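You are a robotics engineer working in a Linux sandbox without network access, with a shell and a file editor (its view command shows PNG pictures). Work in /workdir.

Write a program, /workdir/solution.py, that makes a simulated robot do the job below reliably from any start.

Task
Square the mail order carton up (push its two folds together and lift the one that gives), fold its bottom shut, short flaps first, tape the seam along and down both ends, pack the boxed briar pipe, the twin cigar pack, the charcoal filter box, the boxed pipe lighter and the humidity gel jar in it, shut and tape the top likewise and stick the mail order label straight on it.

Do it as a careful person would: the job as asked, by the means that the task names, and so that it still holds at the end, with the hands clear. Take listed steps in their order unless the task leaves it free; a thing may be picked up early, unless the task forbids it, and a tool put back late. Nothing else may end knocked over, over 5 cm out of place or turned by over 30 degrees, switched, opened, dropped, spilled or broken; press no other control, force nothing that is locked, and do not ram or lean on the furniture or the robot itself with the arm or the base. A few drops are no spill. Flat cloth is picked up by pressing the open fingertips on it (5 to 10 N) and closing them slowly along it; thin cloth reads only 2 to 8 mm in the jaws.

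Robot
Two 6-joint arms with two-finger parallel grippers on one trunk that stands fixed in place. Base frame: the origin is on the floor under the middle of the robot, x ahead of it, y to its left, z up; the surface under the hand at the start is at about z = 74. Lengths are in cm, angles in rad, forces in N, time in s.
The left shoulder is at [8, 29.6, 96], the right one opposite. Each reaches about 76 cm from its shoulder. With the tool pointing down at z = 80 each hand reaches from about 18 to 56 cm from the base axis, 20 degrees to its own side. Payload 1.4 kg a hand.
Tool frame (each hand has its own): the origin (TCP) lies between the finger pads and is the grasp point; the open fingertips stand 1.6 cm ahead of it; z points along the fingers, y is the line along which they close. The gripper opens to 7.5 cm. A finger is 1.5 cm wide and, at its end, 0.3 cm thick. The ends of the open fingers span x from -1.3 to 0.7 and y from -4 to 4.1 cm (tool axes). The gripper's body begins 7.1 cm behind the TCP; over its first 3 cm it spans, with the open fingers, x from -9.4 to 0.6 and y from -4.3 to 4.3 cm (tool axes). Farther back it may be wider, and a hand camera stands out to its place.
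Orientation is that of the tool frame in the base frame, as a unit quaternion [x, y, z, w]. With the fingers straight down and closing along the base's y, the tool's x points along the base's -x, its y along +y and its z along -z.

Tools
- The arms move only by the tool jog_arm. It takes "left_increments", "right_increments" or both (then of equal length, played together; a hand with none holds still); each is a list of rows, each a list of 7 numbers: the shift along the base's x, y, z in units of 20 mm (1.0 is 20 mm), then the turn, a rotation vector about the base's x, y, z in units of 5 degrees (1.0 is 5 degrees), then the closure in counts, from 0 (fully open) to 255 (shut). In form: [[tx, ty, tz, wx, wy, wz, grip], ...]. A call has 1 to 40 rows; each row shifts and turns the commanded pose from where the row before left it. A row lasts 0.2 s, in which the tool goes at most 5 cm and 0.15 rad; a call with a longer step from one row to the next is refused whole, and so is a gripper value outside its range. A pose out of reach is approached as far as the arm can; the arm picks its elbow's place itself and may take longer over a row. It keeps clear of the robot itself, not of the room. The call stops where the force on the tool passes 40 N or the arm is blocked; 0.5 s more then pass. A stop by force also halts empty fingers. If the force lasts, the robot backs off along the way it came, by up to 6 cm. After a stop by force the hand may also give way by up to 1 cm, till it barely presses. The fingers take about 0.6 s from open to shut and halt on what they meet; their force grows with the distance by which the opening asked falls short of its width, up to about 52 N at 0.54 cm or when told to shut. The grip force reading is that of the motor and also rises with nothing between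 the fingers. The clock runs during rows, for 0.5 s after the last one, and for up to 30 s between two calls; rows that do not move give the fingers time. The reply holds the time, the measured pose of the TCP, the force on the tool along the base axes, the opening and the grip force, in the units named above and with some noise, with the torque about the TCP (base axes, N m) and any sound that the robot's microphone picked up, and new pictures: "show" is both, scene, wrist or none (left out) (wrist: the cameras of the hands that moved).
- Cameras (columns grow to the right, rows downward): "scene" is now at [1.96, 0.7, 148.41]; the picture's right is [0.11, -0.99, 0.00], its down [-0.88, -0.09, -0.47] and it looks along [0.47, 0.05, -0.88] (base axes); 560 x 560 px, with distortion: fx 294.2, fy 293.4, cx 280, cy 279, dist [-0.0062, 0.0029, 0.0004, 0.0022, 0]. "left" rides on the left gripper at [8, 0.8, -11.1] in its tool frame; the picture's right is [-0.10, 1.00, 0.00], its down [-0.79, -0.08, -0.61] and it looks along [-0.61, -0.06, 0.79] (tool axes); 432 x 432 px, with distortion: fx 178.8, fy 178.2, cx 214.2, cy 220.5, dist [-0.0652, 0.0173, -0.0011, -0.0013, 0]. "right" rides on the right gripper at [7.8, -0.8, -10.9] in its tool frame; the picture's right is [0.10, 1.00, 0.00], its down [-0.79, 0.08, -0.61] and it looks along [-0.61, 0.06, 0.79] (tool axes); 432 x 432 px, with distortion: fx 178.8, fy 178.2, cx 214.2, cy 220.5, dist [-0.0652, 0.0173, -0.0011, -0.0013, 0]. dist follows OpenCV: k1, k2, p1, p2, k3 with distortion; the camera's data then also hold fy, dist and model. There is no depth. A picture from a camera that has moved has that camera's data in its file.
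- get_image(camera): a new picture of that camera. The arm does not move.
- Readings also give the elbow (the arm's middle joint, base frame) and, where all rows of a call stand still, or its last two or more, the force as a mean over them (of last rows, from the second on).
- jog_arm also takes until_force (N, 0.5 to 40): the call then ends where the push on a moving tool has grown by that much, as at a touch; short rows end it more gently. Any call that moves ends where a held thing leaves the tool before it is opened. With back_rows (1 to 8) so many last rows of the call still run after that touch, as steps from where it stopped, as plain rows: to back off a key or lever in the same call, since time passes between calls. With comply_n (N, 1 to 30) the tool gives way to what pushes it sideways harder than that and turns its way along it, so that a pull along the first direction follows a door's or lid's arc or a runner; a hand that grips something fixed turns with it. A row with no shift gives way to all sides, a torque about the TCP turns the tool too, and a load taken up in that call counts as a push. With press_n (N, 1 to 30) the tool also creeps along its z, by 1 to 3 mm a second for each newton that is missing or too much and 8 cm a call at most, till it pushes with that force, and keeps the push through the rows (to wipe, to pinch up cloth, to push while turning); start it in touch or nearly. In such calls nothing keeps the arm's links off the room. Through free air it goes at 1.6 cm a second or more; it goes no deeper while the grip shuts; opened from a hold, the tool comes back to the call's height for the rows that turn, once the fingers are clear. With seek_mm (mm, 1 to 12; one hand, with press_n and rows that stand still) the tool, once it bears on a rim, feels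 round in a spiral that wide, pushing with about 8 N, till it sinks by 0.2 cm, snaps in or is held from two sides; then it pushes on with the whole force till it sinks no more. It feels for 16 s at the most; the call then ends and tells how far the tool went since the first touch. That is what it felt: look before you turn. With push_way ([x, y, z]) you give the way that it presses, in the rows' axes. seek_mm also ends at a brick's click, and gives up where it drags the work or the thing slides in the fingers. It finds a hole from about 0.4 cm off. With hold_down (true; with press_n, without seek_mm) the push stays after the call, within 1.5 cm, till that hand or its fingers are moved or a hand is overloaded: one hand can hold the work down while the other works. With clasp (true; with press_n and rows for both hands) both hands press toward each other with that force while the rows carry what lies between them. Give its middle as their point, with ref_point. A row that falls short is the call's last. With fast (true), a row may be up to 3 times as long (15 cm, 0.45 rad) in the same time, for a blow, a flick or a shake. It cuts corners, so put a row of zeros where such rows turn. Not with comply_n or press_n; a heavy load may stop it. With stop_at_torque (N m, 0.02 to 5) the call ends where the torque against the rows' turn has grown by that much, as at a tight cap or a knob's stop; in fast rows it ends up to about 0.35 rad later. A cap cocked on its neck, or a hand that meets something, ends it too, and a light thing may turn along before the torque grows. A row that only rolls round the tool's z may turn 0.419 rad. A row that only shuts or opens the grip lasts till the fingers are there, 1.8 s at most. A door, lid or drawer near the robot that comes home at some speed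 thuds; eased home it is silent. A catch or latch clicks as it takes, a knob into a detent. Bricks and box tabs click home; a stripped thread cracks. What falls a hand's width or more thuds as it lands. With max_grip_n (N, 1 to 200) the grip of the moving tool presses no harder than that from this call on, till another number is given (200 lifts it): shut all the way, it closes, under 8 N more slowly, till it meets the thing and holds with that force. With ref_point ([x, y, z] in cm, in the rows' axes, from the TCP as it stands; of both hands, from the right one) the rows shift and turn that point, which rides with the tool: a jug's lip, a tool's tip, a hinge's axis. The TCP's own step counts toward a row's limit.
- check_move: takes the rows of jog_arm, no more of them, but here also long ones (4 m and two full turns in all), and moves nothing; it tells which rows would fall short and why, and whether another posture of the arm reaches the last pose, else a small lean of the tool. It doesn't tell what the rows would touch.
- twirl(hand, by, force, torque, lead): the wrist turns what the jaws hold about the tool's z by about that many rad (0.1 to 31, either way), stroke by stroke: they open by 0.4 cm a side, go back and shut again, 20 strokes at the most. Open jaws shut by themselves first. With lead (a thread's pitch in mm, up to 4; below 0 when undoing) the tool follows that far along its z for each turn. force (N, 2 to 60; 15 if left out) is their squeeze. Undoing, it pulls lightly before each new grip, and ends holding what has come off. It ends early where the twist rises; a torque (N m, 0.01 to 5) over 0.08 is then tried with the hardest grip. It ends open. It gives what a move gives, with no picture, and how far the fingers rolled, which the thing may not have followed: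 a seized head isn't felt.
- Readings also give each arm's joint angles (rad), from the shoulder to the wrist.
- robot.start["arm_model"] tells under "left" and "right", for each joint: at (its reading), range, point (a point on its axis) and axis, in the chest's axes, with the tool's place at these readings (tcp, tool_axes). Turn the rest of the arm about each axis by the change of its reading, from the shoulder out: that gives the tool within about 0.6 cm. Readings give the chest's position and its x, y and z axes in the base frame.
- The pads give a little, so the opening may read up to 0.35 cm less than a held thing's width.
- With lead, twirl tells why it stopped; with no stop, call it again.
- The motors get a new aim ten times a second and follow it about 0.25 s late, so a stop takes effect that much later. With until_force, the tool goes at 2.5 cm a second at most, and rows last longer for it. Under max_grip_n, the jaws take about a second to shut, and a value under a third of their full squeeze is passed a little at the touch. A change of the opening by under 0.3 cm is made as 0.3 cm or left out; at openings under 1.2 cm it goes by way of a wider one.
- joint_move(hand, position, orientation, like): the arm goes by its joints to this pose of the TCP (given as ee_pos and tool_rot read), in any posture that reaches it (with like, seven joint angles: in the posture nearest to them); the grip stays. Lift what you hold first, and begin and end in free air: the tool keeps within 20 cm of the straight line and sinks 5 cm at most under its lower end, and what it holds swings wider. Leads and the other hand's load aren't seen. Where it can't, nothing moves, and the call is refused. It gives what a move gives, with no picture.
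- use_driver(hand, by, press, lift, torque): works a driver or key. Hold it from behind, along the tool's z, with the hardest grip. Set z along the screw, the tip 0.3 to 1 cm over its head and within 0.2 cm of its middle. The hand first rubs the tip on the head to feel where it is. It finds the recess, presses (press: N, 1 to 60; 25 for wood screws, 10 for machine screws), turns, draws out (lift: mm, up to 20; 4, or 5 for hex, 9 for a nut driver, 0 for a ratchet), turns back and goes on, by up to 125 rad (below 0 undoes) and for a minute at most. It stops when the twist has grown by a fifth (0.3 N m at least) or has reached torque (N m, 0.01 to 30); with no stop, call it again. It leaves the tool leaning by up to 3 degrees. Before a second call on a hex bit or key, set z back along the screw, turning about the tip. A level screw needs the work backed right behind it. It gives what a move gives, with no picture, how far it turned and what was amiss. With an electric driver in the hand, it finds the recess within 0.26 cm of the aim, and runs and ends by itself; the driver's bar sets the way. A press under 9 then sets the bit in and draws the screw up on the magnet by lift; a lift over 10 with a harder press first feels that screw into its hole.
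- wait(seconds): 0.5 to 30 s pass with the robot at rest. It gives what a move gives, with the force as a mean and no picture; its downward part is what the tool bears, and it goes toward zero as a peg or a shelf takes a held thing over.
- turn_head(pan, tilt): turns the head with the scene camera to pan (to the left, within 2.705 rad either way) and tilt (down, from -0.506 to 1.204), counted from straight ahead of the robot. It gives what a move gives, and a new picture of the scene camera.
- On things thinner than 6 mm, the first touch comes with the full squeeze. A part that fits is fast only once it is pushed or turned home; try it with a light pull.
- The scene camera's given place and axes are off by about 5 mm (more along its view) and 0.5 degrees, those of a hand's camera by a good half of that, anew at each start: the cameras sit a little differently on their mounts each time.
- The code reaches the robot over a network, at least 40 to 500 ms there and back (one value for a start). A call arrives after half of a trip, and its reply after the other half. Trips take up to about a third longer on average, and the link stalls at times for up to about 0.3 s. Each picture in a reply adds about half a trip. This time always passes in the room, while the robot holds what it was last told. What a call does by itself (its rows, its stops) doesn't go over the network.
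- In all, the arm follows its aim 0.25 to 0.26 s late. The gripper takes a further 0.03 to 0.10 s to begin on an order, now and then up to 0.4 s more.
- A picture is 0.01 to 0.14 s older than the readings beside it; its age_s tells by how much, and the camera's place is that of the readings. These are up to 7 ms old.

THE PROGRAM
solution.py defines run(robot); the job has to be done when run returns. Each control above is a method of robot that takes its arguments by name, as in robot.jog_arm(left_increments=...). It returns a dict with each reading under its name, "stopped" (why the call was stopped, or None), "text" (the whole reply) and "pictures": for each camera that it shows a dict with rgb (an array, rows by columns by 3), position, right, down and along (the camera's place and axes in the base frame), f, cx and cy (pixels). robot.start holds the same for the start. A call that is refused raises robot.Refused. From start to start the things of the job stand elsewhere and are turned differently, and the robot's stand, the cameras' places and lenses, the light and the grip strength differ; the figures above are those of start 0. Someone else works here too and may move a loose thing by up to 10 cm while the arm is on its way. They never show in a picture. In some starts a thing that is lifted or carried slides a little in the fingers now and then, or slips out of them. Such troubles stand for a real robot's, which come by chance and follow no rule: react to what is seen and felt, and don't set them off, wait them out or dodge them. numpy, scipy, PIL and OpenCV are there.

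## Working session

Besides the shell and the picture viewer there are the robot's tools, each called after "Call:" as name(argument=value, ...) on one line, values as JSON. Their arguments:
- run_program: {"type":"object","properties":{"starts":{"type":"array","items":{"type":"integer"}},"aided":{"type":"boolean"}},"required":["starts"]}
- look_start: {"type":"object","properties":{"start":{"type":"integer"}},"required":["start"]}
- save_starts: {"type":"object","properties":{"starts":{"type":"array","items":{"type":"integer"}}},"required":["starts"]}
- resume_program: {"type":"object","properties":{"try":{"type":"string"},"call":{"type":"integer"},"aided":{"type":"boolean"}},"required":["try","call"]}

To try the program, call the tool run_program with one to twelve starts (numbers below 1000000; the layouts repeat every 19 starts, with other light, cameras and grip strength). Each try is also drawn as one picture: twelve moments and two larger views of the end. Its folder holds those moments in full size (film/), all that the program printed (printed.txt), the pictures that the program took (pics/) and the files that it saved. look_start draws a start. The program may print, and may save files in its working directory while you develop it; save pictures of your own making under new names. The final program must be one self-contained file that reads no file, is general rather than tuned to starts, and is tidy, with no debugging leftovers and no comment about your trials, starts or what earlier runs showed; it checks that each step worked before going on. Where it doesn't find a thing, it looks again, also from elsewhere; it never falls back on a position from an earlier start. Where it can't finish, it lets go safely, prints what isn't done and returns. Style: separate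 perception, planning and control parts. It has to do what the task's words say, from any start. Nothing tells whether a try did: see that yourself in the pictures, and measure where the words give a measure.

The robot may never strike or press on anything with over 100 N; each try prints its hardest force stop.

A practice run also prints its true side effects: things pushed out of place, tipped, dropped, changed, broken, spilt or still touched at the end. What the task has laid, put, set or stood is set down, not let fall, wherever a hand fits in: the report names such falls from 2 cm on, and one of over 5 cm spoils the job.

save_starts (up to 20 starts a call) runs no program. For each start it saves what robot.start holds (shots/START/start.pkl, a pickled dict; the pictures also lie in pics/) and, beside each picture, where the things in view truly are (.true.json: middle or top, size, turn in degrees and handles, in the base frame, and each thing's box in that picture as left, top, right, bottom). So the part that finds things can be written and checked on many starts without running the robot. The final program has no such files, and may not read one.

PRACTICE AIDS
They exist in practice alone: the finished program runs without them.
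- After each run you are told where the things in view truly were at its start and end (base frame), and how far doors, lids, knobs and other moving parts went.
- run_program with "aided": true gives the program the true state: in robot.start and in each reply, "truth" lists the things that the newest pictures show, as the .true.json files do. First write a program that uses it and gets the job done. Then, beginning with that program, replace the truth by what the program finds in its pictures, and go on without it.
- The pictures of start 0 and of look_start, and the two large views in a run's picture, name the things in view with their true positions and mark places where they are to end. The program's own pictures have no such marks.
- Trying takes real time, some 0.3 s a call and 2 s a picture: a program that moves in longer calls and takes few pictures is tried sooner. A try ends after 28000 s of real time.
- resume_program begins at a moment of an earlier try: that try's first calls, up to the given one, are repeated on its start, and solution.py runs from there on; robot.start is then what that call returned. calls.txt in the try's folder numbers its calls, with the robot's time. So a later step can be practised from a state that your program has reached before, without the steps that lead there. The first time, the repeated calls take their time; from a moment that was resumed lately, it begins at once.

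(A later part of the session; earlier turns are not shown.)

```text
truly, at the start (base frame, cm): boxed briar pipe middle [68.4, 19.7, 75.9], turned -28.0 degrees; mail order carton inside top [43.1, 2.2, 82.8], turned -93.0 degrees; twin cigar pack middle [59.0, 34.3, 75.3], turned 73.0 degrees; charcoal filter box middle [49.0, 43.2, 75.7], turned -147.0 degrees; boxed pipe lighter middle [45.7, 21.8, 75.4], turned -101.0 degrees; humidity gel jar middle [34.9, 23.8, 75.9], turned 72.0 degrees; mail order label middle [62.4, -35.5, 81.5], turned -93.0 degrees; mail order carton left bottom flap middle [38.8, 6.5, 74.9], turned to 0.0 degrees (shut 90.0, open 0.0); mail order carton back bottom flap middle [37.2, -14.5, 75.2], turned to 0.0 degrees (shut 90.0, open 0.0); mail order carton front bottom flap middle [38.2, 2.5, 74.2], turned to 0.0 degrees (shut 90.0, open 0.0); mail order carton left wall middle [47.8, 6.0, 74.9], turned to 2.0 degrees (shut 90.0, open 0.0); mail order carton back wall middle [46.6, -15.0, 75.2], turned to 178.0 degrees (shut 90.0, open 0.0); mail order carton left top flap middle [56.7, 5.4, 74.9], turned to 0.0 degrees (shut 90.0, open 0.0); mail order carton front top flap middle [56.9, 1.4, 74.2], turned to 0.0 degrees (shut 90.0, open 0.0); mail order carton back top flap middle [55.9, -15.5, 75.2], turned to 0.0 degrees (shut 90.0, open 0.0)
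truly, at the end (base frame, cm): mail order carton middle [50.6, 0.6, 79.2], turned -25.0 degrees; boxed briar pipe middle [49.1, -11.8, 76.6], turned -24.0 degrees; mail order carton inside top [46.9, -7.2, 74.8], turned -25.0 degrees; twin cigar pack middle [52.4, -6.2, 76.0], turned -27.0 degrees; charcoal filter box middle [52.6, -6.5, 79.1], turned 153.0 degrees; boxed pipe lighter middle [52.2, -13.7, 80.1], turned -26.0 degrees; humidity gel jar middle [46.3, -10.4, 80.3], turned -162.0 degrees; mail order label middle [48.0, -3.8, 84.6], turned -117.0 degrees; red tape gun middle [46.5, -48.5, 76.9], turned 6.0 degrees
truly, parts that move: mail order carton left bottom flap turns from 90 (shut) to 0 (open) degrees: 0 at the start, 0 to 138.9 on the way, 89.7 at the end; mail order carton back bottom flap turns from 90 (shut) to 0 (open) degrees: 0 at the start, -5.8 to 90.3 on the way, 90 at the end; mail order carton front bottom flap turns from 90 (shut) to 0 (open) degrees: 0 at the start, -4 to 90.3 on the way, 90 at the end; mail order carton left wall turns from 90 (shut) to 0 (open) degrees: 2 at the start, 2 to 112.8 on the way, 88.4 at the end; mail order carton back wall turns from 90 (shut) to 0 (open) degrees: 178 at the start, 67.2 to 178 on the way, 91.6 at the end; mail order carton left top flap turns from 90 (shut) to 0 (open) degrees: 0 at the start, -1.3 to 112.7 on the way, 89.9 at the end; mail order carton front top flap turns from 90 (shut) to 0 (open) degrees: 0 at the start, -3.9 to 90.2 on the way, 90.2 at the end; mail order carton back top flap turns from 90 (shut) to 0 (open) degrees: 0 at the start, -4.4 to 90.3 on the way, 90.2 at the end
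Trouble: the fingers have slid over the folds.
The carton is packed, taped and labelled.

start 358: the program ran to its end; ended at 1295 s after 496 calls; force stops 0; side effects: none; picture: runs/110_start358/film.png
truly, at the start (base frame, cm): mail order carton middle [40.3, -13.1, 74.2], turned -102.0 degrees; boxed briar pipe middle [65.8, 5.6, 75.9], turned 116.0 degrees; mail order carton inside top [36.0, -12.1, 82.8], turned -102.0 degrees; twin cigar pack middle [48.3, 4.9, 75.3], turned 176.0 degrees; charcoal filter box middle [61.5, -6.4, 75.7], turned -61.0 degrees; boxed pipe lighter middle [54.2, 21.8, 75.4], turned 12.0 degrees; humidity gel jar middle [30.5, 13.1, 75.9], turned -5.0 degrees; mail order label middle [49.1, -52.4, 81.5], turned -102.0 degrees; mail order carton back bottom flap middle [27.5, -27.6, 75.2], turned to 0.0 degrees (shut 90.0, open 0.0); mail order carton front bottom flap middle [31.2, -11.0, 74.2], turned to 0.0 degrees (shut 90.0, open 0.0); mail order carton left bottom flap middle [32.4, -7.2, 74.9], turned to 0.0 degrees (shut 90.0, open 0.0); mail order carton back wall middle [36.7, -29.6, 75.2], turned to 178.0 degrees (shut 90.0, open 0.0); mail order carton left wall middle [41.2, -9.1, 74.9], turned to 2.0 degrees (shut 90.0, open 0.0); mail order carton back top flap middle [45.8, -31.7, 75.2], turned to 0.0 degrees (shut 90.0, open 0.0); mail order carton front top flap middle [49.5, -15.1, 74.2], turned to 0.0 degrees (shut 90.0, open 0.0); mail order carton left top flap middle [50.0, -11.1, 74.9], turned to 0.0 degrees (shut 90.0, open 0.0)
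truly, at the end (base frame, cm): mail order carton middle [50.9, -6.4, 79.2], turned -39.0 degrees; boxed briar pipe middle [46.2, -18.0, 76.6], turned 141.0 degrees; mail order carton inside top [45.4, -13.1, 74.8], turned -39.0 degrees; twin cigar pack middle [50.1, -13.1, 76.0], turned 140.0 degrees; charcoal filter box middle [50.5, -13.2, 79.0], turned -41.0 degrees; boxed pipe lighter middle [49.1, -20.0, 80.0], turned -40.0 degrees; humidity gel jar middle [44.3, -16.0, 80.3], turned 98.0 degrees; mail order label middle [47.1, -9.9, 84.6], turned -129.0 degrees; red tape gun middle [31.5, -63.3, 76.9], turned 0.0 degrees; label feeder middle [51.6, -52.9, 77.7], turned -102.0 degrees
truly, parts that move: mail order carton back bottom flap turns from 90 (shut) to 0 (open) degrees: 0 at the start, -4.6 to 90 on the way, 90 at the end; mail order carton front bottom flap turns from 90 (shut) to 0 (open) degrees: 0 at the start, -4.1 to 90.3 on the way, 90 at the end; mail order carton left bottom flap turns from 90 (shut) to 0 (open) degrees: 0 at the start, 0 to 137.4 on the way, 89.7 at the end; mail order carton back wall turns from 90 (shut) to 0 (open) degrees: 178 at the start, 69.2 to 178 on the way, 91.6 at the end; mail order carton left wall turns from 90 (shut) to 0 (open) degrees: 2 at the start, 2 to 110.8 on the way, 88.4 at the end; mail order carton back top flap turns from 90 (shut) to 0 (open) degrees: 0 at the start, -3.8 to 90.3 on the way, 90.1 at the end; mail order carton front top flap turns from 90 (shut) to 0 (open) degrees: 0 at the start, -3 to 90.1 on the way, 90.1 at the end; mail order carton left top flap turns from 90 (shut) to 0 (open) degrees: 0 at the start, -1.3 to 114.2 on the way, 89.8 at the end
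The carton is packed, taped and labelled.

start 348: the program ran to its end; ended at 1288 s after 551 calls; force stops 1, the hardest at 40 N; side effects: none; picture: runs/110_start348/film.png
truly, at the start (base frame, cm): mail order carton middle [47.5, -6.1, 74.2], turned -66.0 degrees; boxed briar pipe middle [71.6, 19.8, 75.9], turned 85.0 degrees; mail order carton inside top [43.4, -7.9, 82.8], turned -66.0 degrees; twin cigar pack middle [68.7, -0.6, 75.3], turned 82.0 degrees; charcoal filter box middle [52.1, 18.3, 75.7], turned -137.0 degrees; boxed pipe lighter middle [41.7, 35.7, 75.4], turned 104.0 degrees; humidity gel jar middle [51.3, 30.2, 75.9], turned -9.0 degrees; mail order label middle [66.1, -38.1, 81.5], turned -120.0 degrees; mail order carton right bottom flap middle [47.6, -28.9, 74.5], turned to -0.0 degrees (shut 90.0, open 0.0); mail order carton back bottom flap middle [45.7, -25.4, 75.2], turned to 0.0 degrees (shut 90.0, open 0.0); red tape gun middle [54.0, -56.3, 76.9], turned -16.0 degrees
truly, at the end (base frame, cm): mail order carton middle [49.5, 0.8, 79.2], turned -26.0 degrees; boxed briar pipe middle [47.5, -11.3, 76.6], turned 154.0 degrees; twin cigar pack middle [50.3, -5.8, 76.0], turned 154.0 degrees; charcoal filter box middle [50.7, -5.8, 79.0], turned 153.0 degrees; boxed pipe lighter middle [51.0, -12.8, 80.0], turned -26.0 degrees; humidity gel jar middle [45.3, -10.0, 80.3], turned 28.0 degrees; mail order label middle [46.8, -3.8, 84.5], turned -117.0 degrees
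truly, parts that move: mail order carton right bottom flap turns from 90 (shut) to 0 (open) degrees: -0 at the start, -0 to 156.1 on the way, 89.7 at the end; mail order carton back bottom flap turns from 90 (shut) to 0 (open) degrees: 0 at the start, -5.4 to 90.1 on the way, 90 at the end; mail order carton back wall turns from 90 (shut) to 0 (open) degrees: 178 at the start, 69.1 to 178 on the way, 91.6 at the end; mail order carton front bottom flap turns from 90 (shut) to 0 (open) degrees: 0 at the start, -4.1 to 90.3 on the way, 90 at the end; mail order carton left bottom flap turns from 90 (shut) to 0 (open) degrees: 0 at the start, 0 to 137.1 on the way, 89.7 at the end; mail order carton back top flap turns from 90 (shut) to 0 (open) degrees: 0 at the start, -3.2 to 90.3 on the way, 90.1 at the end; mail order carton left wall turns from 90 (shut) to 0 (open) degrees: 2 at the start, 2 to 110.9 on the way, 88.4 at the end; mail order carton left top flap turns from 90 (shut) to 0 (open) degrees: 0 at the start, -1.1 to 112.2 on the way, 90 at the end
Trouble: stopped in row 3 (right hand): the force on the tool passed its limit at 40 N (the readings are from after the stop); the commanded pose is now the measured one.
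The carton is packed, taped and labelled.

start 350: the program ran to its end; ended at 1272 s after 548 calls; force stops 0; side effects: none; picture: runs/110_start350/film.png
truly, at the start (base frame, cm): mail order carton middle [42.3, -0.1, 74.2], turned -102.0 degrees; boxed briar pipe middle [67.5, 20.6, 75.9], turned 70.0 degrees; mail order carton inside top [37.9, 0.8, 82.8], turned -102.0 degrees; twin cigar pack middle [57.3, 33.3, 75.3], turned -64.0 degrees; charcoal filter box middle [67.0, -2.5, 75.7], turned -136.0 degrees; boxed pipe lighter middle [43.1, 29.0, 75.4], turned -3.0 degrees; humidity gel jar middle [42.1, 19.1, 75.9], turned 162.0 degrees; mail order label middle [60.5, -36.8, 81.5], turned -101.0 degrees; mail order carton back bottom flap middle [29.6, -14.8, 75.2], turned to 0.0 degrees (shut 90.0, open 0.0); mail order carton back wall middle [38.7, -16.8, 75.2], turned to 178.0 degrees (shut 90.0, open 0.0); mail order carton front bottom flap middle [33.1, 1.8, 74.2], turned to 0.0 degrees (shut 90.0, open 0.0); mail order carton left bottom flap middle [34.3, 5.7, 74.9], turned to 0.0 degrees (shut 90.0, open 0.0); mail order carton left wall middle [43.1, 3.8, 74.9], turned to 2.0 degrees (shut 90.0, open 0.0); mail order carton back top flap middle [47.9, -18.7, 75.2], turned to 0.0 degrees (shut 90.0, open 0.0); mail order carton front top flap middle [51.5, -2.1, 74.2], turned to 0.0 degrees (shut 90.0, open 0.0); mail order carton left top flap middle [51.9, 1.9, 74.9], turned to 0.0 degrees (shut 90.0, open 0.0)
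truly, at the end (base frame, cm): mail order carton middle [50.0, -0.6, 79.2], turned -29.0 degrees; boxed briar pipe middle [47.2, -12.8, 76.6], turned -29.0 degrees; mail order carton inside top [45.8, -8.2, 74.8], turned -29.0 degrees; twin cigar pack middle [50.3, -7.3, 76.0], turned 151.0 degrees; charcoal filter box middle [50.6, -7.3, 79.0], turned 151.0 degrees; boxed pipe lighter middle [50.7, -14.5, 80.0], turned -28.0 degrees; humidity gel jar middle [44.9, -11.0, 80.3], turned -75.0 degrees; mail order label middle [47.0, -4.9, 84.6], turned -120.0 degrees
truly, parts that move: mail order carton back bottom flap turns from 90 (shut) to 0 (open) degrees: 0 at the start, -2.9 to 90.2 on the way, 90 at the end; mail order carton back wall turns from 90 (shut) to 0 (open) degrees: 178 at the start, 69.2 to 178 on the way, 90.8 at the end; mail order carton front bottom flap turns from 90 (shut) to 0 (open) degrees: 0 at the start, -4.1 to 90.3 on the way, 90 at the end; mail order carton left bottom flap turns from 90 (shut) to 0 (open) degrees: 0 at the start, 0 to 131.3 on the way, 89.7 at the end; mail order carton left wall turns from 90 (shut) to 0 (open) degrees: 2 at the start, 2 to 110.8 on the way, 89.2 at the end; mail order carton back top flap turns from 90 (shut) to 0 (open) degrees: 0 at the start, -3.6 to 90.3 on the way, 90.1 at the end; mail order carton front top flap turns from 90 (shut) to 0 (open) degrees: 0 at the start, -2.6 to 90 on the way, 90 at the end; mail order carton left top flap turns from 90 (shut) to 0 (open) degrees: 0 at the start, -1.3 to 116.6 on the way, 89.9 at the end
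Trouble: the cigar pack is not in the fingers.
The carton is packed, taped and labelled.

start 351: the program ran to its end; ended at 1074 s after 502 calls; force stops 0; side effects: none; picture: runs/110_start351/film.png
truly, at the start (base frame, cm): mail order carton middle [37.0, 3.4, 74.2], turned -98.0 degrees; boxed briar pipe middle [58.5, 10.3, 75.9], turned -84.0 degrees; mail order carton inside top [32.6, 4.0, 82.8], turned -98.0 degrees; twin cigar pack middle [38.0, 39.1, 75.3], turned -84.0 degrees; charcoal filter box middle [46.7, 32.5, 75.7], turned 101.0 degrees; boxed pipe lighter middle [58.4, 27.5, 75.4], turned 21.0 degrees; humidity gel jar middle [27.9, 29.9, 75.9], turned -30.0 degrees; mail order label middle [48.9, -35.1, 81.5], turned -98.0 degrees; mail order carton back bottom flap middle [25.4, -12.1, 75.2], turned to 0.0 degrees (shut 90.0, open 0.0); mail order carton back wall middle [34.7, -13.4, 75.2], turned to 178.0 degrees (shut 90.0, open 0.0); mail order carton front bottom flap middle [27.7, 4.7, 74.2], turned to 0.0 degrees (shut 90.0, open 0.0); mail order carton left bottom flap middle [28.7, 8.6, 74.9], turned to 0.0 degrees (shut 90.0, open 0.0); mail order carton left wall middle [37.6, 7.4, 74.9], turned to 2.0 degrees (shut 90.0, open 0.0); mail order carton back top flap middle [44.0, -14.7, 75.2], turned to 0.0 degrees (shut 90.0, open 0.0); mail order carton front top flap middle [46.3, 2.1, 74.2], turned to 0.0 degrees (shut 90.0, open 0.0); mail order carton left top flap middle [46.5, 6.2, 74.9], turned to 0.0 degrees (shut 90.0, open 0.0)
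truly, at the end (base frame, cm): mail order carton middle [50.3, -4.2, 79.2], turned -39.0 degrees; mail order label middle [47.7, -8.7, 84.6], turned -129.0 degrees; red tape gun middle [30.4, -47.2, 76.9], turned 14.0 degrees
truly, parts that move: mail order carton back bottom flap turns from 90 (shut) to 0 (open) degrees: 0 at the start, -6 to 90 on the way, 90 at the end; mail order carton back wall turns from 90 (shut) to 0 (open) degrees: 178 at the start, 70.9 to 178 on the way, 91.6 at the end; mail order carton front bottom flap turns from 90 (shut) to 0 (open) degrees: 0 at the start, -4.4 to 90.3 on the way, 90 at the end; mail order carton left bottom flap turns from 90 (shut) to 0 (open) degrees: 0 at the start, 0 to 138.2 on the way, 89.7 at the end; mail order carton left wall turns from 90 (shut) to 0 (open) degrees: 2 at the start, 2 to 109.1 on the way, 88.4 at the end; mail order carton back top flap turns from 90 (shut) to 0 (open) degrees: 0 at the start, -4.1 to 90.3 on the way, 90.2 at the end; mail order carton front top flap turns from 90 (shut) to 0 (open) degrees: 0 at the start, -2.5 to 90.3 on the way, 90.2 at the end; mail order carton left top flap turns from 90 (shut) to 0 (open) degrees: 0 at the start, -1.3 to 115 on the way, 89.9 at the end
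Trouble: stopped in row 5 (right hand): the held thing left the tool; the commanded pose is now the measured one.
The carton is packed, taped and labelled.

start 353: the program ran to its end; ended at 1135 s after 495 calls; force stops 0; side effects: none; picture: runs/110_start353/film.png
truly, at the start (base frame, cm): mail order carton middle [31.1, 4.1, 74.2], turned -59.0 degrees; boxed briar pipe middle [51.5, 30.1, 75.9], turned 31.0 degrees; mail order carton inside top [27.3, 1.8, 82.8], turned -59.0 degrees; twin cigar pack middle [46.7, 47.7, 75.3], turned 126.0 degrees; charcoal filter box middle [54.7, 14.5, 75.7], turned -146.0 degrees; boxed pipe lighter middle [25.2, 37.6, 75.4], turned 78.0 degrees; humidity gel jar middle [27.8, 26.1, 75.9], turned -18.0 degrees; mail order label middle [60.1, -30.4, 81.5], turned -112.0 degrees; mail order carton left top flap middle [36.8, 12.2, 74.9], turned to 0.0 degrees (shut 90.0, open 0.0); mail order carton front bottom flap middle [23.0, -0.7, 74.2], turned to 0.0 degrees (shut 90.0, open 0.0); mail order carton left bottom flap middle [21.3, 3.0, 74.9], turned to 0.0 degrees (shut 90.0, open 0.0); mail order carton back bottom flap middle [31.7, -15.3, 75.2], turned to 0.0 degrees (shut 90.0, open 0.0); mail order carton left wall middle [29.1, 7.6, 74.9], turned to 2.0 degrees (shut 90.0, open 0.0); mail order carton front top flap middle [39.2, 8.9, 74.2], turned to 0.0 degrees (shut 90.0, open 0.0); mail order carton back wall middle [39.8, -10.5, 75.2], turned to 178.0 degrees (shut 90.0, open 0.0); mail order carton back top flap middle [47.8, -5.7, 75.2], turned to 0.0 degrees (shut 90.0, open 0.0)
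truly, at the end (base frame, cm): mail order carton middle [49.8, 0.2, 79.2], turned -34.0 degrees; boxed briar pipe middle [46.3, -11.6, 76.6], turned -34.0 degrees; mail order carton inside top [44.9, -7.0, 74.8], turned -34.0 degrees; twin cigar pack middle [49.6, -6.3, 76.0], turned 146.0 degrees; charcoal filter box middle [49.7, -6.5, 79.0], turned 146.0 degrees; boxed pipe lighter middle [49.5, -13.6, 80.0], turned -34.0 degrees; humidity gel jar middle [44.1, -9.8, 80.3], turned 75.0 degrees; mail order label middle [46.4, -4.1, 84.6], turned -124.0 degrees; red tape gun middle [39.4, -48.2, 76.9], turned -3.0 degrees
truly, parts that move: mail order carton left top flap turns from 90 (shut) to 0 (open) degrees: 0 at the start, -1.4 to 117 on the way, 90 at the end; mail order carton front bottom flap turns from 90 (shut) to 0 (open) degrees: 0 at the start, -4.8 to 90.3 on the way, 90 at the end; mail order carton left bottom flap turns from 90 (shut) to 0 (open) degrees: 0 at the start, 0 to 130.9 on the way, 89.7 at the end; mail order carton back bottom flap turns from 90 (shut) to 0 (open) degrees: 0 at the start, -6.3 to 90.3 on the way, 90 at the end; mail order carton left wall turns from 90 (shut) to 0 (open) degrees: 2 at the start, 2 to 111 on the way, 88.5 at the end; mail order carton front top flap turns from 90 (shut) to 0 (open) degrees: 0 at the start, -2.9 to 90.3 on the way, 90.2 at the end; mail order carton back wall turns from 90 (shut) to 0 (open) degrees: 178 at the start, 69 to 178 on the way, 91.5 at the end; mail order carton back top flap turns from 90 (shut) to 0 (open) degrees: 0 at the start, -4.3 to 90.3 on the way, 90.2 at the end
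The carton is packed, taped and labelled.

start 354: the program ran to its end; ended at 1177 s after 493 calls; force stops 0; side effects: none; picture: runs/110_start354/film.png
truly, at the start (base frame, cm): mail order carton middle [34.0, -8.7, 74.2], turned -100.0 degrees; boxed briar pipe middle [57.9, 16.9, 75.9], turned 105.0 degrees; mail order carton inside top [29.6, -8.0, 82.8], turned -100.0 degrees; twin cigar pack middle [44.7, 14.8, 75.3], turned -104.0 degrees; charcoal filter box middle [33.4, 10.9, 75.7], turned 151.0 degrees; boxed pipe lighter middle [59.3, 3.3, 75.4], turned -159.0 degrees; humidity gel jar middle [29.4, 21.6, 75.9], turned -65.0 degrees; mail order label middle [44.4, -47.6, 81.5], turned -100.0 degrees; mail order carton left wall middle [34.7, -4.8, 74.9], turned to 2.0 degrees (shut 90.0, open 0.0); mail order carton back wall middle [31.0, -25.5, 75.2], turned to 178.0 degrees (shut 90.0, open 0.0); mail order carton front bottom flap middle [24.7, -7.1, 74.2], turned to 0.0 degrees (shut 90.0, open 0.0); mail order carton left bottom flap middle [25.8, -3.2, 74.9], turned to 0.0 degrees (shut 90.0, open 0.0); mail order carton back bottom flap middle [21.8, -23.9, 75.2], turned to 0.0 degrees (shut 90.0, open 0.0); mail order carton front top flap middle [43.2, -10.4, 74.2], turned to 0.0 degrees (shut 90.0, open 0.0); mail order carton left top flap middle [43.5, -6.3, 74.9], turned to 0.0 degrees (shut 90.0, open 0.0); mail order carton back top flap middle [40.3, -27.1, 75.2], turned to 0.0 degrees (shut 90.0, open 0.0)
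truly, at the end (base frame, cm): mail order carton middle [45.6, -11.3, 79.2], turned -48.0 degrees; boxed briar pipe middle [39.5, -22.0, 76.6], turned 132.0 degrees; mail order carton inside top [39.2, -17.2, 74.8], turned -48.0 degrees; twin cigar pack middle [44.3, -17.9, 76.0], turned 132.0 degrees; charcoal filter box middle [44.3, -18.2, 79.1], turned 131.0 degrees; boxed pipe lighter middle [41.5, -24.5, 80.0], turned 131.0 degrees; humidity gel jar middle [37.3, -19.6, 80.3], turned -15.0 degrees; mail order label middle [41.3, -14.1, 84.6], turned -138.0 degrees; red tape gun middle [27.2, -59.2, 76.9], turned 2.0 degrees; label feeder middle [47.0, -48.1, 77.7], turned -100.0 degrees; mail order carton back top flap middle [36.2, -20.5, 84.3], turned to 90.1 degrees (shut 90.0, open 0.0); mail order carton back wall middle [33.0, -23.4, 79.2], turned to 91.6 degrees (shut 90.0, open 0.0); mail order carton right top flap middle [44.9, -23.6, 83.9], turned to 89.9 degrees (shut 90.0, open 0.0)
truly, parts that move: mail order carton left wall turns from 90 (shut) to 0 (open) degrees: 2 at the start, 2 to 110.3 on the way, 88.4 at the end; mail order carton back wall turns from 90 (shut) to 0 (open) degrees: 178 at the start, 69.7 to 178 on the way, 91.6 at the end; mail order carton front bottom flap turns from 90 (shut) to 0 (open) degrees: 0 at the start, -4.4 to 90.3 on the way, 90 at the end; mail order carton left bottom flap turns from 90 (shut) to 0 (open) degrees: 0 at the start, 0 to 133.3 on the way, 89.7 at the end; mail order carton back bottom flap turns from 90 (shut) to 0 (open) degrees: 0 at the start, -6 to 90.2 on the way, 90 at the end; mail order carton front top flap turns from 90 (shut) to 0 (open) degrees: 0 at the start, -2.5 to 90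 on the way, 89.9 at the end; mail order carton left top flap turns from 90 (shut) to 0 (open) degrees: 0 at the start, -1.4 to 119.8 on the way, 89.9 at the end; mail order carton back top flap turns from 90 (shut) to 0 (open) degrees: 0 at the start, -3.7 to 90.3 on the way, 90.1 at the end
Trouble: stopped in row 4 (left hand): the held thing left the tool; the commanded pose is now the measured one.
The carton is packed, taped and labelled.

start 355: the program ran to its end; ended at 1050 s after 478 calls; force stops 0; side effects: none; picture: runs/110_start355/film.png
truly, at the start (base frame, cm): boxed briar pipe middle [51.7, 35.2, 75.9], turned -85.0 degrees; mail order carton inside top [38.3, 5.0, 82.8], turned -101.0 degrees; twin cigar pack middle [43.8, 31.0, 75.3], turned -93.0 degrees; charcoal filter box middle [35.2, 28.3, 75.7], turned -115.0 degrees; boxed pipe lighter middle [30.2, 41.8, 75.4], turned 45.0 degrees; humidity gel jar middle [25.6, 32.8, 75.9], turned -81.0 degrees; mail order label middle [68.4, -28.1, 81.5], turned -104.0 degrees; mail order carton back bottom flap middle [30.1, -10.7, 75.2], turned to 0.0 degrees (shut 90.0, open 0.0); mail order carton front bottom flap middle [33.4, 6.0, 74.2], turned to 0.0 degrees (shut 90.0, open 0.0); mail order carton left bottom flap middle [34.6, 9.8, 74.9], turned to 0.0 degrees (shut 90.0, open 0.0); mail order carton back wall middle [39.3, -12.5, 75.2], turned to 178.0 degrees (shut 90.0, open 0.0); mail order carton left wall middle [43.4, 8.0, 74.9], turned to 2.0 degrees (shut 90.0, open 0.0); mail order carton back top flap middle [48.4, -14.4, 75.2], turned to 0.0 degrees (shut 90.0, open 0.0); mail order carton front top flap middle [51.8, 2.2, 74.2], turned to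 0.0 degrees (shut 90.0, open 0.0); mail order carton left top flap middle [52.3, 6.2, 74.9], turned to 0.0 degrees (shut 90.0, open 0.0); carton leaflet middle [72.3, 6.6, 87.3], turned -92.0 degrees
truly, at the end (base frame, cm): mail order carton middle [47.3, -9.7, 79.2], turned -43.0 degrees; boxed briar pipe middle [41.8, -21.0, 76.6], turned -43.0 degrees; twin cigar pack middle [45.8, -16.2, 76.0], turned 136.0 degrees; charcoal filter box middle [46.1, -16.6, 79.0], turned 136.0 degrees; boxed pipe lighter middle [45.1, -23.8, 79.9], turned -44.0 degrees; humidity gel jar middle [40.1, -19.1, 80.4], turned 61.0 degrees; mail order label middle [43.2, -13.6, 84.6], turned -134.0 degrees; red tape gun middle [46.0, -44.0, 76.9], turned 37.0 degrees; mail order carton back top flap middle [38.6, -19.3, 84.3], turned to 90.2 degrees (shut 90.0, open 0.0); mail order carton back wall middle [35.6, -22.5, 79.2], turned to 90.9 degrees (shut 90.0, open 0.0)
truly, parts that move: mail order carton back bottom flap turns from 90 (shut) to 0 (open) degrees: 0 at the start, -6.8 to 90.2 on the way, 90 at the end; mail order carton front bottom flap turns from 90 (shut) to 0 (open) degrees: 0 at the start, -4.8 to 90.3 on the way, 90 at the end; mail order carton left bottom flap turns from 90 (shut) to 0 (open) degrees: 0 at the start, 0 to 131.6 on the way, 89.7 at the end; mail order carton back wall turns from 90 (shut) to 0 (open) degrees: 178 at the start, 69.4 to 178 on the way, 90.9 at the end; mail order carton left wall turns from 90 (shut) to 0 (open) degrees: 2 at the start, 2 to 110.6 on the way, 89.1 at the end; mail order carton back top flap turns from 90 (shut) to 0 (open) degrees: 0 at the start, -4.2 to 90.3 on the way, 90.2 at the end; mail order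 carton front top flap turns from 90 (shut) to 0 (open) degrees: 0 at the start, -3.1 to 90.3 on the way, 90.2 at the end; mail order carton left top flap turns from 90 (shut) to 0 (open) degrees: 0 at the start, -1.3 to 118 on the way, 90 at the end
Trouble: stopped in row 16 (left hand): the held thing left the tool; the commanded pose is now the measured one.
Trouble: stopped in row 4 (left hand): the held thing left the tool; the commanded pose is now the measured one.
The carton is packed, taped and labelled.

start 343: the program ran to its end; ended at 1124 s after 477 calls; force stops 0; side effects: none; picture: runs/110_start343/film.png
truly, at the start (base frame, cm): boxed briar pipe middle [61.5, 14.1, 75.9], turned -130.0 degrees; mail order carton inside top [31.3, -11.8, 82.8], turned -98.0 degrees; twin cigar pack middle [44.8, 16.9, 75.3], turned 67.0 degrees; charcoal filter box middle [33.7, 3.7, 75.7], turned -7.0 degrees; boxed pipe lighter middle [34.4, 25.0, 75.4], turned -48.0 degrees; humidity gel jar middle [25.3, 9.3, 75.9], turned -55.0 degrees; mail order label middle [47.4, -50.9, 81.5], turned -98.0 degrees; mail order carton back wall middle [33.3, -29.2, 75.2], turned to 178.0 degrees (shut 90.0, open 0.0); mail order carton back bottom flap middle [24.0, -27.9, 75.2], turned to 0.0 degrees (shut 90.0, open 0.0); mail order carton back top flap middle [42.6, -30.6, 75.2], turned to 0.0 degrees (shut 90.0, open 0.0); mail order carton front bottom flap middle [26.4, -11.1, 74.2], turned to 0.0 degrees (shut 90.0, open 0.0); mail order carton left wall middle [36.3, -8.4, 74.9], turned to 2.0 degrees (shut 90.0, open 0.0); mail order carton left bottom flap middle [27.4, -7.2, 74.9], turned to 0.0 degrees (shut 90.0, open 0.0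); mail order carton front top flap middle [45.0, -13.7, 74.2], turned to 0.0 degrees (shut 90.0, open 0.0); mail order carton left top flap middle [45.2, -9.7, 74.9], turned to 0.0 degrees (shut 90.0, open 0.0); label feeder middle [49.9, -51.3, 77.7], turned -98.0 degrees
truly, at the end (base frame, cm): mail order carton middle [49.4, -8.5, 79.2], turned -44.0 degrees; boxed briar pipe middle [44.3, -19.7, 76.6], turned 136.0 degrees; mail order carton inside top [43.5, -14.8, 74.8], turned -44.0 degrees; twin cigar pack middle [48.3, -14.9, 76.0], turned -44.0 degrees; charcoal filter box middle [48.8, -15.4, 79.1], turned -46.0 degrees; boxed pipe lighter middle [46.9, -22.3, 80.1], turned -45.0 degrees; humidity gel jar middle [41.8, -17.2, 80.3], turned 123.0 degrees; mail order label middle [45.6, -11.8, 84.6], turned -134.0 degrees; red tape gun middle [30.8, -62.8, 76.9], turned 5.0 degrees; label feeder middle [49.9, -51.3, 77.7], turned -98.0 degrees
truly, parts that move: mail order carton back wall turns from 90 (shut) to 0 (open) degrees: 178 at the start, 69.8 to 178 on the way, 91.5 at the end; mail order carton back bottom flap turns from 90 (shut) to 0 (open) degrees: 0 at the start, -6.2 to 90 on the way, 90 at the end; mail order carton back top flap turns from 90 (shut) to 0 (open) degrees: 0 at the start, -4.6 to 90.3 on the way, 90.1 at the end; mail order carton front bottom flap turns from 90 (shut) to 0 (open) degrees: 0 at the start, -4.8 to 90.3 on the way, 90 at the end; mail order carton left wall turns from 90 (shut) to 0 (open) degrees: 2 at the start, 2 to 110.2 on the way, 88.5 at the end; mail order carton left bottom flap turns from 90 (shut) to 0 (open) degrees: 0 at the start, 0 to 140 on the way, 89.7 at the end; mail order carton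 front top flap turns from 90 (shut) to 0 (open) degrees: 0 at the start, -3.3 to 90.1 on the way, 90.1 at the end; mail order carton left top flap turns from 90 (shut) to 0 (open) degrees: 0 at the start, -1.3 to 121.2 on the way, 89.9 at the end
The carton is packed, taped and labelled.
```

```bash
cd /workdir && cat src/80_job.py
```

```text
# ======================================================================================
# The job
# ======================================================================================

class Job(Worker):
    def __init__(self, robot):
        super().__init__(robot)
        self.layout = self.gun_rest = self.label_style = None
        self.used, self.roll_levels = set(), []

    def steps(self):
        """The job's parts, each with the steps that it takes."""
        step = functools.partial
        folds = self.fold_left_flap, self.fold_right_flap, self.fold_near_flap, self.fold_far_flap
        return {"look round": [self.get_ready], "make room": [self.lay_out, *[self.make_room] * 2],
                "square the carton up": [self.bring_to_opening, self.square_up],
                "fold the bottom shut": [step(fold, BOTTOM) for fold in (self.stand_up, *folds)],
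                "tape the bottom": [step(self.tape, BOTTOM)],
                "turn the carton over": [self.lay_down, step(self.stand_up, TOP)],
                **{f"pack the {name}": [step(self.pack, name)] for name in SLOTS},
                "fold the top shut": [step(fold, TOP) for fold in folds], "tape the top": [step(self.tape, TOP)],
                "stick the label on": [self.peel_label, self.stick_label, self.check_label],
                "put the tape gun back": [self.return_gun]}

    def attempt(self, step):
        """Tries a step up to five times; after trouble it lets go and looks what is where."""
        self.doubts.clear()
        for tries_left in reversed(range(5)):
            self.chosen.clear()
            try:
                return step()
            except Trouble as trouble:
                print(f"Trouble: {trouble}.")
                self.doubts.update(self.chosen.values())
                self.let_go()
                if not tries_left:
                    raise
                self.take_stock()

    def take_stock(self):
        carton = self.world.carton
        if carton:
            if min(carton.upper[1::2]) > 40 and carton.upper[0] < 60:
                self.guesses.append(carton.but(upper=(AJAR[0], *carton.upper[1:])))
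            self.find_carton()
        for name in [name for name in SHAPES if name not in {LEAFLET, *self.world.places, *self.used}]:
            if self.search(name):
                expect(name in GOODS and self.world.carton and self.lies_inside(name), f"not found: {name}")
                self.used.add(name)

    def lies_inside(self, name):
        """A good that has tumbled shows only a little of its colour."""
        return any(shows_inside(view, name, self.world.carton, 2) for view in self.look() + self.look_from_above(self.rim()))

    def note(self, **changes):
        self.world.carton = self.world.carton.but(**changes)

    def lay_out(self):
        self.layout, self.gun_rest = Layout(self.world, self.arms), self.world.places[GUN]

    def make_room(self):
        for name in sorted(GOODS, key=lambda name: norm(self.world.places[name].at() - self.arms[LEFT].shoulder)):
            if not (self.layout.is_aside(name) and self.layout.is_handy(name)):
                self.stage(name)

    def stage(self, name):
        """Brings a good into the left hand's reach, and then to a better spot."""
        for _ in range(4):
            if self.layout.is_in_reach(name):
                break
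            plan = self.layout.plan_handover(name)
            if plan:
                self.shift(name, *plan)
                self.park(*SIDE)
                break
            self.draw_nearer(name)
        plan = self.layout.plan_staging(name)
        if plan:
            self.shift(name, *plan)
            self.park(*SIDE)
            self.find(name)

    def draw_nearer(self, name):
        gesture, toward = self.layout.plan_rake(name)
        way, = self.approach(name, lambda: replace(self.world.places[name], yaw=toward.yaw), gesture)
        self.body.move(**{gesture.hand: way["enter"]}, speed=6)
        self.body.settle(gesture.hand)
        self.body.move(**{gesture.hand: way["draw"] + way["leave"]}, speed=5)
        self.park(*SIDE)
        self.find(name)

    def bring_to_opening(self):
        place = self.layout.opening
        if not self.world.places[FLAT].is_near(place, 2.5, 6):
            self.drag_to(FLAT, lambda: self.world.places[FLAT], place)
            self.world.places[FLAT] = place
            self.park(*SIDE)
            self.find(FLAT)
            expect(self.world.places[FLAT].is_near(place, 2.5, 6), "the flat carton is not in its place")

    def finger_span(self):
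        return norm(self.body.left.pose().point - self.body.right.pose().point)

    def square_up(self):
        if self.world.carton and self.world.carton.shear < 8:
            self.world.places[FLAT], self.world.carton = self.world.carton.place, None
        if self.world.carton:
            left, right = self.approach(CARTON, lambda: self.world.carton.place, *(
                push_fold(hand, round(self.world.carton.shear)).only("enter", "land", "open") for hand in SIDE))
            self.body.move(left["enter"] + left["land"], right["enter"] + right["land"], speed=5)
        else:
            self.bring_to_opening()
            left, right = self.crack_folds()
            self.world.carton = Carton(left.place, lying=True, shear=20)
            self.used.add(FLAT)
        self.guesses = [self.world.carton.but(shear=OPENED_SHEAR)]
        self.body.move(left["crack"][-1:] + left["open"], right["crack"][-1:] + right["open"], speed=7, hold=10)
        self.body.move(left["leave"], right["leave"], speed=6)
        self.note(shear=OPENED_SHEAR)
        self.guesses = [self.world.carton.but(shear=20)]
        self.find_carton()
        expect(self.world.carton.shear > 38, "the carton has not opened")

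    def crack_folds(self):
        """Pushes the folds together, harder each time, until the right one gives and rises."""
        left, right = self.approach(FLAT, lambda: self.world.places[FLAT], *(
            push_fold(hand).only("enter", "land", "brace", "open") for hand in SIDE))
        self.body.move(left["enter"], right["enter"], speed=5)
        self.body.settle(*SIDE)
        self.body.move(left["land"], right["land"], speed=5)
        del self.world.places[FLAT]
        for push_left, push_right, hold in zip(left["push"], right["push"], itertools.count(4, 6)):
            self.expect_folds_held()
            self.body.move(left["brace"] + [push_left], right["brace"] + [push_right], hold=hold)
            self.expect_folds_held()
            self.body.move(left["crack"], right["crack"], speed=6, hold=2)
            if self.finger_span() < LENGTH + WIDTH - 1.7:
                return left, right
        self.body.move(left["land"][::-1], right["land"][::-1], speed=5)
        raise Trouble("the folds did not give")

    def expect_folds_held(self):
        expect(self.finger_span() > LENGTH + WIDTH - 3, "the fingers have slid over the folds")

    def stand_up(self, end):
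        """Swings the lying carton up by a flap."""
        carton, target, hand = self.world.carton, self.layout.setting[end], self.body.right
        if not carton.lying:
            return
        start, = self.approach(CARTON, lambda: flap_lift(self.world.carton)[1], self.layout.lift_to_setting(carton, end))
        self.body.move(right=start["enter"], speed=6)
        self.body.move(right=start["hook"], speed=4, hold=3)
        self.body.move(right=start["raise"], speed=6, hold=3)
        expect(0.1 < hand.width < 1, "the flap is not in the fingers")
        parts = np.linspace(0, 1, len(start["swing"]))
        ways = [start.at(start.place.toward(target.sub(flap_lift(carton)[2]), part)) for part in parts]
        middle = carton.under(target).place
        hand.cargo = Cargo.of([], ways[-1]["set"][-1], CARTON_WEIGHT, middle.at(up=carton.height - WALL / 2))
        self.guesses = [carton.but(place=middle, lying=lying) for lying in (False, True)]
        self.body.move(right=[way["swing"][k] for k, way in enumerate(ways)], speed=8)
        hand.cargo = Cargo()
        self.body.move(right=ways[-1]["set"], speed=5)
        for _ in range(3):
            leaning = hand.miss @ target.axes[0]
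            if abs(leaning) > 0.35:
                self.body.move(right=hand.aim.moved(2.5 * leaning * target.axes[0]), speed=5)
                middle = middle.sub(2.5 * leaning)
        self.note(place=middle, lying=False)
        self.guesses, self.pinched[RIGHT] = [], hold_far_flap().way(start.style, self.rim())
        self.release(RIGHT)
        self.find_carton()

    def glide(self, hand, place):
        """Draws the carton to another place by the flap that a hand holds."""
        way = self.pinched[hand]
        rim = replace(place, z=way.place.z)
        aims = way.gliding("rest", rim)
        self.body.move(**{hand: [aim.but(force=2.5 * Z) for aim in aims] + aims[-1:]}, speed=6)
        self.world.carton, self.pinched[hand] = self.world.carton.under(place), way.at(rim)

    def push_against_hold(self, hand, aims, **options):
        """Moves a hand, while the other one, which holds the carton, takes up its push."""
        holder = self.other(hand)
        self.body.move(**{hand: aims, holder.name: [holder.aim.but(force=holder.aim.force * Z - aim.force * (0.8, 0.8, 0))
                                                    for aim in aims]}, **options)

    def push_flap(self, gesture):
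        """Goes on as the flap gives, and pushes harder where it rubs."""
        hand, holder = self.body.hands[gesture.hand], self.other(gesture.hand)
        way, = self.approach(CARTON, self.rim, gesture)
        self.body.move(**{hand.name: way["enter"]}, speed=7)
        for aim in way["fold"]:
            for more in (0, 3, 6):
                self.push_against_hold(hand.name, [aim.but(force=aim.force + more * unit(aim.force))], speed=5)
                lag = (holder.miss * (1, 1, 0) - hand.miss) @ unit(aim.force)
                if lag < 1.2:
                    break
            if lag > 3:
                break
        folded = lag < 2 and norm(hand.miss) < 4
        self.push_against_hold(hand.name, way["leave"] if lag < 3 else way["leave"][-1:])
        expect(folded, "a flap did not fold")

    def move_open_carton(self, place, leeway=5):
        if place and not self.world.carton.place.is_near(place, leeway, 4 * leeway):
            self.pinch(self.layout.hold_for_gliding(place))
            self.guesses = [self.world.carton]
            self.glide(RIGHT, place)
            self.release(RIGHT)
            self.find_carton()

    def fold_left_flap(self, end):
        """The first flap also holds the walls square."""
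        place = self.layout.folding[end]
        self.move_open_carton(self.layout.plan_squaring(end), leeway=0)
        self.pinch(self.layout.hold_for_gliding(place, upright=True))
        self.guesses = [self.world.carton]
        self.push_flap(fold_short_flap(LEFT, DEEPEST_FOLD[end], min(self.world.carton.shear, 90)))
        self.note(shear=88, upper=(0, 0, 0, SPRING_BACK * DEEPEST_FOLD[end]))
        self.glide(RIGHT, place)
        expect(self.see_carton(), "the carton is not square")

    def near_flap_pinch(self):
        """Until it is folded, the flap is held bent a little outward, where the right short flap clears it."""
        bend = round(self.world.carton.upper[0])
        return pinch_near_flap(bend if bend > 8 else -5)

    def hold_near_flap(self, place=None):
        """A carton that has been let go is first brought back to the place."""
        if not self.pinched:
            self.move_open_carton(place, leeway=3)
        return self.pinch(self.near_flap_pinch())

    def fold_right_flap(self, end):
        self.hold_near_flap(self.layout.folding[end])
        self.release(RIGHT)
        self.push_flap(fold_short_flap(RIGHT, DEEPEST_FOLD[end]))
        self.note(upper=(0, SPRING_BACK * DEEPEST_FOLD[end]) * 2)

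    def fold_near_flap(self, end):
        """The right hand holds the short flaps down until the near flap lies over them."""
        pinch = self.hold_near_flap(self.layout.folding[end])
        bridge, = self.approach(CARTON, self.rim, bridge_short_flaps())
        self.body.move(right=bridge["enter"] + bridge["press"], speed=5)
        self.body.move(pinch["half"], speed=5)
        folded = norm(self.body.left.miss) < 2.5
        self.body.move(right=bridge["leave"], speed=8)
        expect(folded, f"the near {end} flap did not fold")
        self.body.move(pinch["fold"], speed=5)
        self.note(upper=(50, 86, 0, 86))

    def fold_far_flap(self, end):
        self.body.move(self.hold_near_flap()["fold"][-1], speed=5)
        self.push_flap(draw_far_flap())
        self.note(upper=AJAR)
        self.park(RIGHT)
        self.bring_to_taping(end)
        expect(min(self.world.carton.upper) > 25, "the long flaps are not folded")

    def bring_to_taping(self, end):
        carton, place = self.world.carton, self.layout.taping[end].sub(*PRESSING_OFFSET[end])
        astray = carton.upper[0] < 60 and not carton.place.is_near(place, 3.5, 7)
        if LEFT in self.pinched or astray and self.rate(self.near_flap_pinch(), self.rim()).min() < HOPELESS:
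            self.body.move(self.hold_near_flap()["rest"], speed=5)
            self.glide(LEFT, place)
            self.release(LEFT)
            self.find_carton()
        elif carton.upper[0] >= 60 and not carton.place.is_near(self.layout.taping[end], 3.5, 7):
            self.slide(self.layout.taping[end])

    def slide(self, place):
        """Takes the shut carton to another place."""
        self.drag_to(CARTON, self.rim, self.world.carton.but(place=place).rim)
        self.guesses = [self.world.carton]
        self.note(place=place)
        self.find_carton()

    def fetch_gun(self):
        self.find(GUN)
        if self.rate(take_gun(True), self.world.places[GUN], GUN).min() > 0.6:
            plan = self.layout.plan_gun_turn()
            if plan:
                self.shift(GUN, *plan)
        self.take_hold(GUN, take_gun(True))
        self.roll_levels = [self.see_roll()]
        self.lift(RIGHT)

    def see_roll(self):
        return roll_level(self.body.picture(RIGHT), *self.body.right.read_pose, gun_grip())

    def seam(self):
        """The rim's frame, shifted by as much as the gun's head lies beside its usual place in the hand."""
        grip, head = gun_grip(), self.body.right.cargo.boxes[-1].mean(0)
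        sag = SAG_LEVER * np.nan_to_num(self.roll_levels[0] - self.roll_levels[-1])
        return self.rim().sub((grip.tcp + grip.axes @ head - ROLLER)[2] - sag)

    def hold_shut(self):
        press, = self.approach(CARTON, self.rim, beside_tape_gun(press_long_flaps(), self.arms, self.rim()))
        self.body.move(press["enter"], speed=6)
        for aim in press["press"]:
            self.body.move(aim, speed=3)
            if self.body.left.miss[2] > 1.2:
                self.body.move([aim.moved(slide * press.place.axes[1]) for slide in (2.5, -2.5, 0)], speed=4)
        expect(abs(self.body.left.miss[2]) < 1.5, "the long flaps are not held shut")
        self.note(upper=CLOSED)
        return press

    def roll_tape(self, way, *parts):
        """Runs the gun on. Tape has to be heard coming off the roll."""
        rips = self.body.heard.count("rip")
        for part in parts:
            self.body.move(right=way[part], speed=4)
        expect(self.body.heard.count("rip") > rips, "the tape does not stick")

    def start_tape(self):
        """Sticks the tape's end on the right wall and rolls up to the edge. Gives the gun's way."""
        way, = self.approach(CARTON, self.seam, run_tape().only("enter"))
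        self.roll_levels.append(self.see_roll())
        way = way.at(self.seam())
        try:
            self.roll_tape(way, "enter", "first wall")
        except Trouble:
            self.body.move(right=way["enter"][0], speed=4)
            raise
        self.body.heard = self.body.heard[self.body.heard.rfind("rip"):]
        return way

    def is_tape_cut(self):
        return "rip" not in self.body.heard.split("snap")[-1]

    def cut_tape(self, way):
        """Tilts the blade into the tape; again and farther in if the carton has given way."""
        for inward in (0, 1, 2):
            self.body.move(right=way.at(way.place.sub(left=-inward))["cut"], speed=4)
            if self.is_tape_cut():
                break
        self.body.move(right=way["leave"], speed=4)

    def set_down(self, hand, spot=None):
        """Tape that still ties the gun to the carton is first torn over the carton's edge."""
        if not self.is_tape_cut():
            with contextlib.suppress(Trouble):
                way, = self.approach(CARTON, self.rim, run_tape().only("enter"))
                self.body.move(right=way["enter"] + way["enter"][:1], speed=4)
            self.body.heard = ""
        super().set_down(hand, spot)

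    def mount_edge(self, way):
        """Sets the roller on the top just past the wall, which it has felt; farther in if it slides off."""
        wall = way.place.sub(left=max(self.body.right.miss @ way.place.axes[1] - 0.4, 0))
        for inward in (0, 1.5, 3):
            self.body.move(right=way.at(wall)["first edge"] + way.at(wall.sub(left=inward))["landing"], speed=4)
            if self.body.right.miss[2] > -1.4:
                break

    def tape(self, end):
        self.bring_to_taping(end)
        self.fetch_gun()
        press = self.hold_shut()
        way = self.start_tape()
        self.mount_edge(way)
        self.roll_tape(way, "first half")
        self.body.move(press["leave"])
        steady, = self.approach(CARTON, self.rim, beside_tape_gun(steady_carton(), self.arms, self.rim()))
        way = way.at(self.seam().sub(SEAM_DRIFT[end]))
        self.roll_tape(way, "second half")
        self.body.move(steady["press"], speed=5)
        self.body.move(right=way["second edge"], speed=4)
        rips = self.body.heard.count("rip")
        self.body.move(right=way["second wall"], speed=4)
        self.cut_tape(way)
        in_one_piece = self.body.heard.split("snap")[0].count("rip") > rips and self.is_tape_cut()
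        self.body.move(steady["leave"])
        self.park(LEFT)
        self.set_down(RIGHT)
        self.find_carton()
        expect(in_one_piece and min(self.world.carton.upper) > 75 and shows_tape(*self.look(), self.rim()),
               f"the {end} is not taped from end to end")

    def lay_down(self):
        """Lets the carton swing onto its side."""
        if self.world.carton.lying:
            return
        place = self.layout.lying
        left, right = self.approach(CARTON, lambda: self.world.carton.place, *(
            tongs(hand).only("enter", costs=tongs(hand).only("lower").rate(self.arms[hand], place)) for hand in SIDE))
        self.body.move(left["enter"] + left["lift"], right["enter"] + right["lift"], speed=6)
        left, right = left.at(place), right.at(place)
        self.guesses = [self.world.carton, self.world.carton.but(place=place.sub(TONGS_OFFSET))]
        self.world.carton = Carton(place, lying=True, lower=CLOSED)
        self.body.move(left["lower"], right["lower"], speed=6)
        self.body.move(left["leave"], right["leave"], speed=6)
        self.find_carton()
        expect(self.world.carton.lying, "the carton does not lie on its side")

    def pack(self, name):
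        if name in self.used:
            return
        if not self.layout.is_in_reach(name):
            self.move_open_carton(self.layout.folding[TOP])
        if not self.layout.is_handy(name):
            self.stage(name)
        self.move_open_carton(self.layout.setting[TOP])
        gesture, turns = packing_grasp(name, self.arms[LEFT], self.world.carton)
        self.take_hold(name, gesture)
        style = self.lift(LEFT)
        way, = self.approach(CARTON, lambda: self.world.carton.place.sub(*SLOTS[name]).sub(yaw=turns[style]),
                             gesture.in_style(style).only("carry"))
        self.put(LEFT, way["set"])
        expect(any(shows_inside(view, name, self.world.carton) for view in self.look(LEFT)), f"the {name} is not seen in the carton")
        self.used.add(name)
        self.find_carton()

    def label_spot(self):
        return self.rim().sub(*LABEL_SPOT)

    def label_supply(self):
        return self.world.places[FEEDER].sub(up=FEEDER_HEIGHT)

    def peel_label(self):
        if self.label_style is not None and not shows_label(*self.look(), self.label_supply()):
            return
        self.find(FEEDER)
        peeling, supply = carry_label().only("enter", "peel"), self.label_supply()
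        for _ in range(4):
            place = self.layout.plan_labelling(peeling.rate(self.arms[RIGHT], supply, self.world.obstacles((FEEDER,))))
            if place is None:
                break
            self.slide(place)
        way, = self.approach(FEEDER, self.label_supply, peeling.only(costs=self.rate(lay_label(), self.label_spot())))
        expect(way.place.is_near(supply, 4, 10), "the label feeder is not where it was seen")
        self.body.move(right=way["enter"], speed=5)
        self.body.settle(RIGHT)
        self.label_style = way.style
        self.body.move(right=way["close"], hold=4)
        self.body.move(right=way["peel"], speed=4)
        expect(not shows_label(self.look(RIGHT)[1], way.place), "the label is still on the feeder")

    def stick_label(self):
        """Lays the label down, unless it lies on the carton already, and rubs it on.

        The arm then hides most of the carton, so the look before counts unless the carton has been moved.
        """
        gesture, spot = carry_label().in_style(self.label_style), self.label_spot()
        if fit_label(*self.look(), spot):
            way, = self.approach(CARTON, self.label_spot, gesture.only("touch"))
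            self.body.move(right=way["touch"], speed=3)
        else:
            way, = self.approach(CARTON, self.label_spot, gesture.only("lay"))
            way = way.at(spot) if way.place.is_near(spot, 1.5, 6) else way
            self.body.move(right=way["lay"], speed=4)
            self.body.settle(RIGHT)
            for aim in way["pin"]:
                self.body.move(right=aim, speed=3, hold=1)
            self.body.move(right=way["free"], speed=0.8, hold=1)
        self.body.move(right=way["rub"] + way["leave"], speed=5)
        self.find_carton()

    def check_label(self):
        label = fit_label(*self.look(), self.label_spot())
        expect(label and label.is_near(self.label_spot(), 4, 10), "the label is not straight on the carton")

    def return_gun(self):
        self.find(GUN)
        if not self.world.places[GUN].is_near(self.gun_rest, 3, 20):
            self.shift(GUN, take_gun(False).only(costs=self.rate(take_gun(False), self.gun_rest, GUN)), self.gun_rest)
        self.park(*SIDE)


def run(robot):
    job = Job(robot)
    parts = job.steps()
    for done, steps in enumerate(parts.values()):
        try:
            for step in steps:
                job.attempt(step)
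        except (Trouble, robot.Refused) as trouble:
            print(f"Stopped: {trouble}. Not done: {'; '.join(list(parts)[done:])}.")
            return
    print("The carton is packed, taped and labelled.")
```

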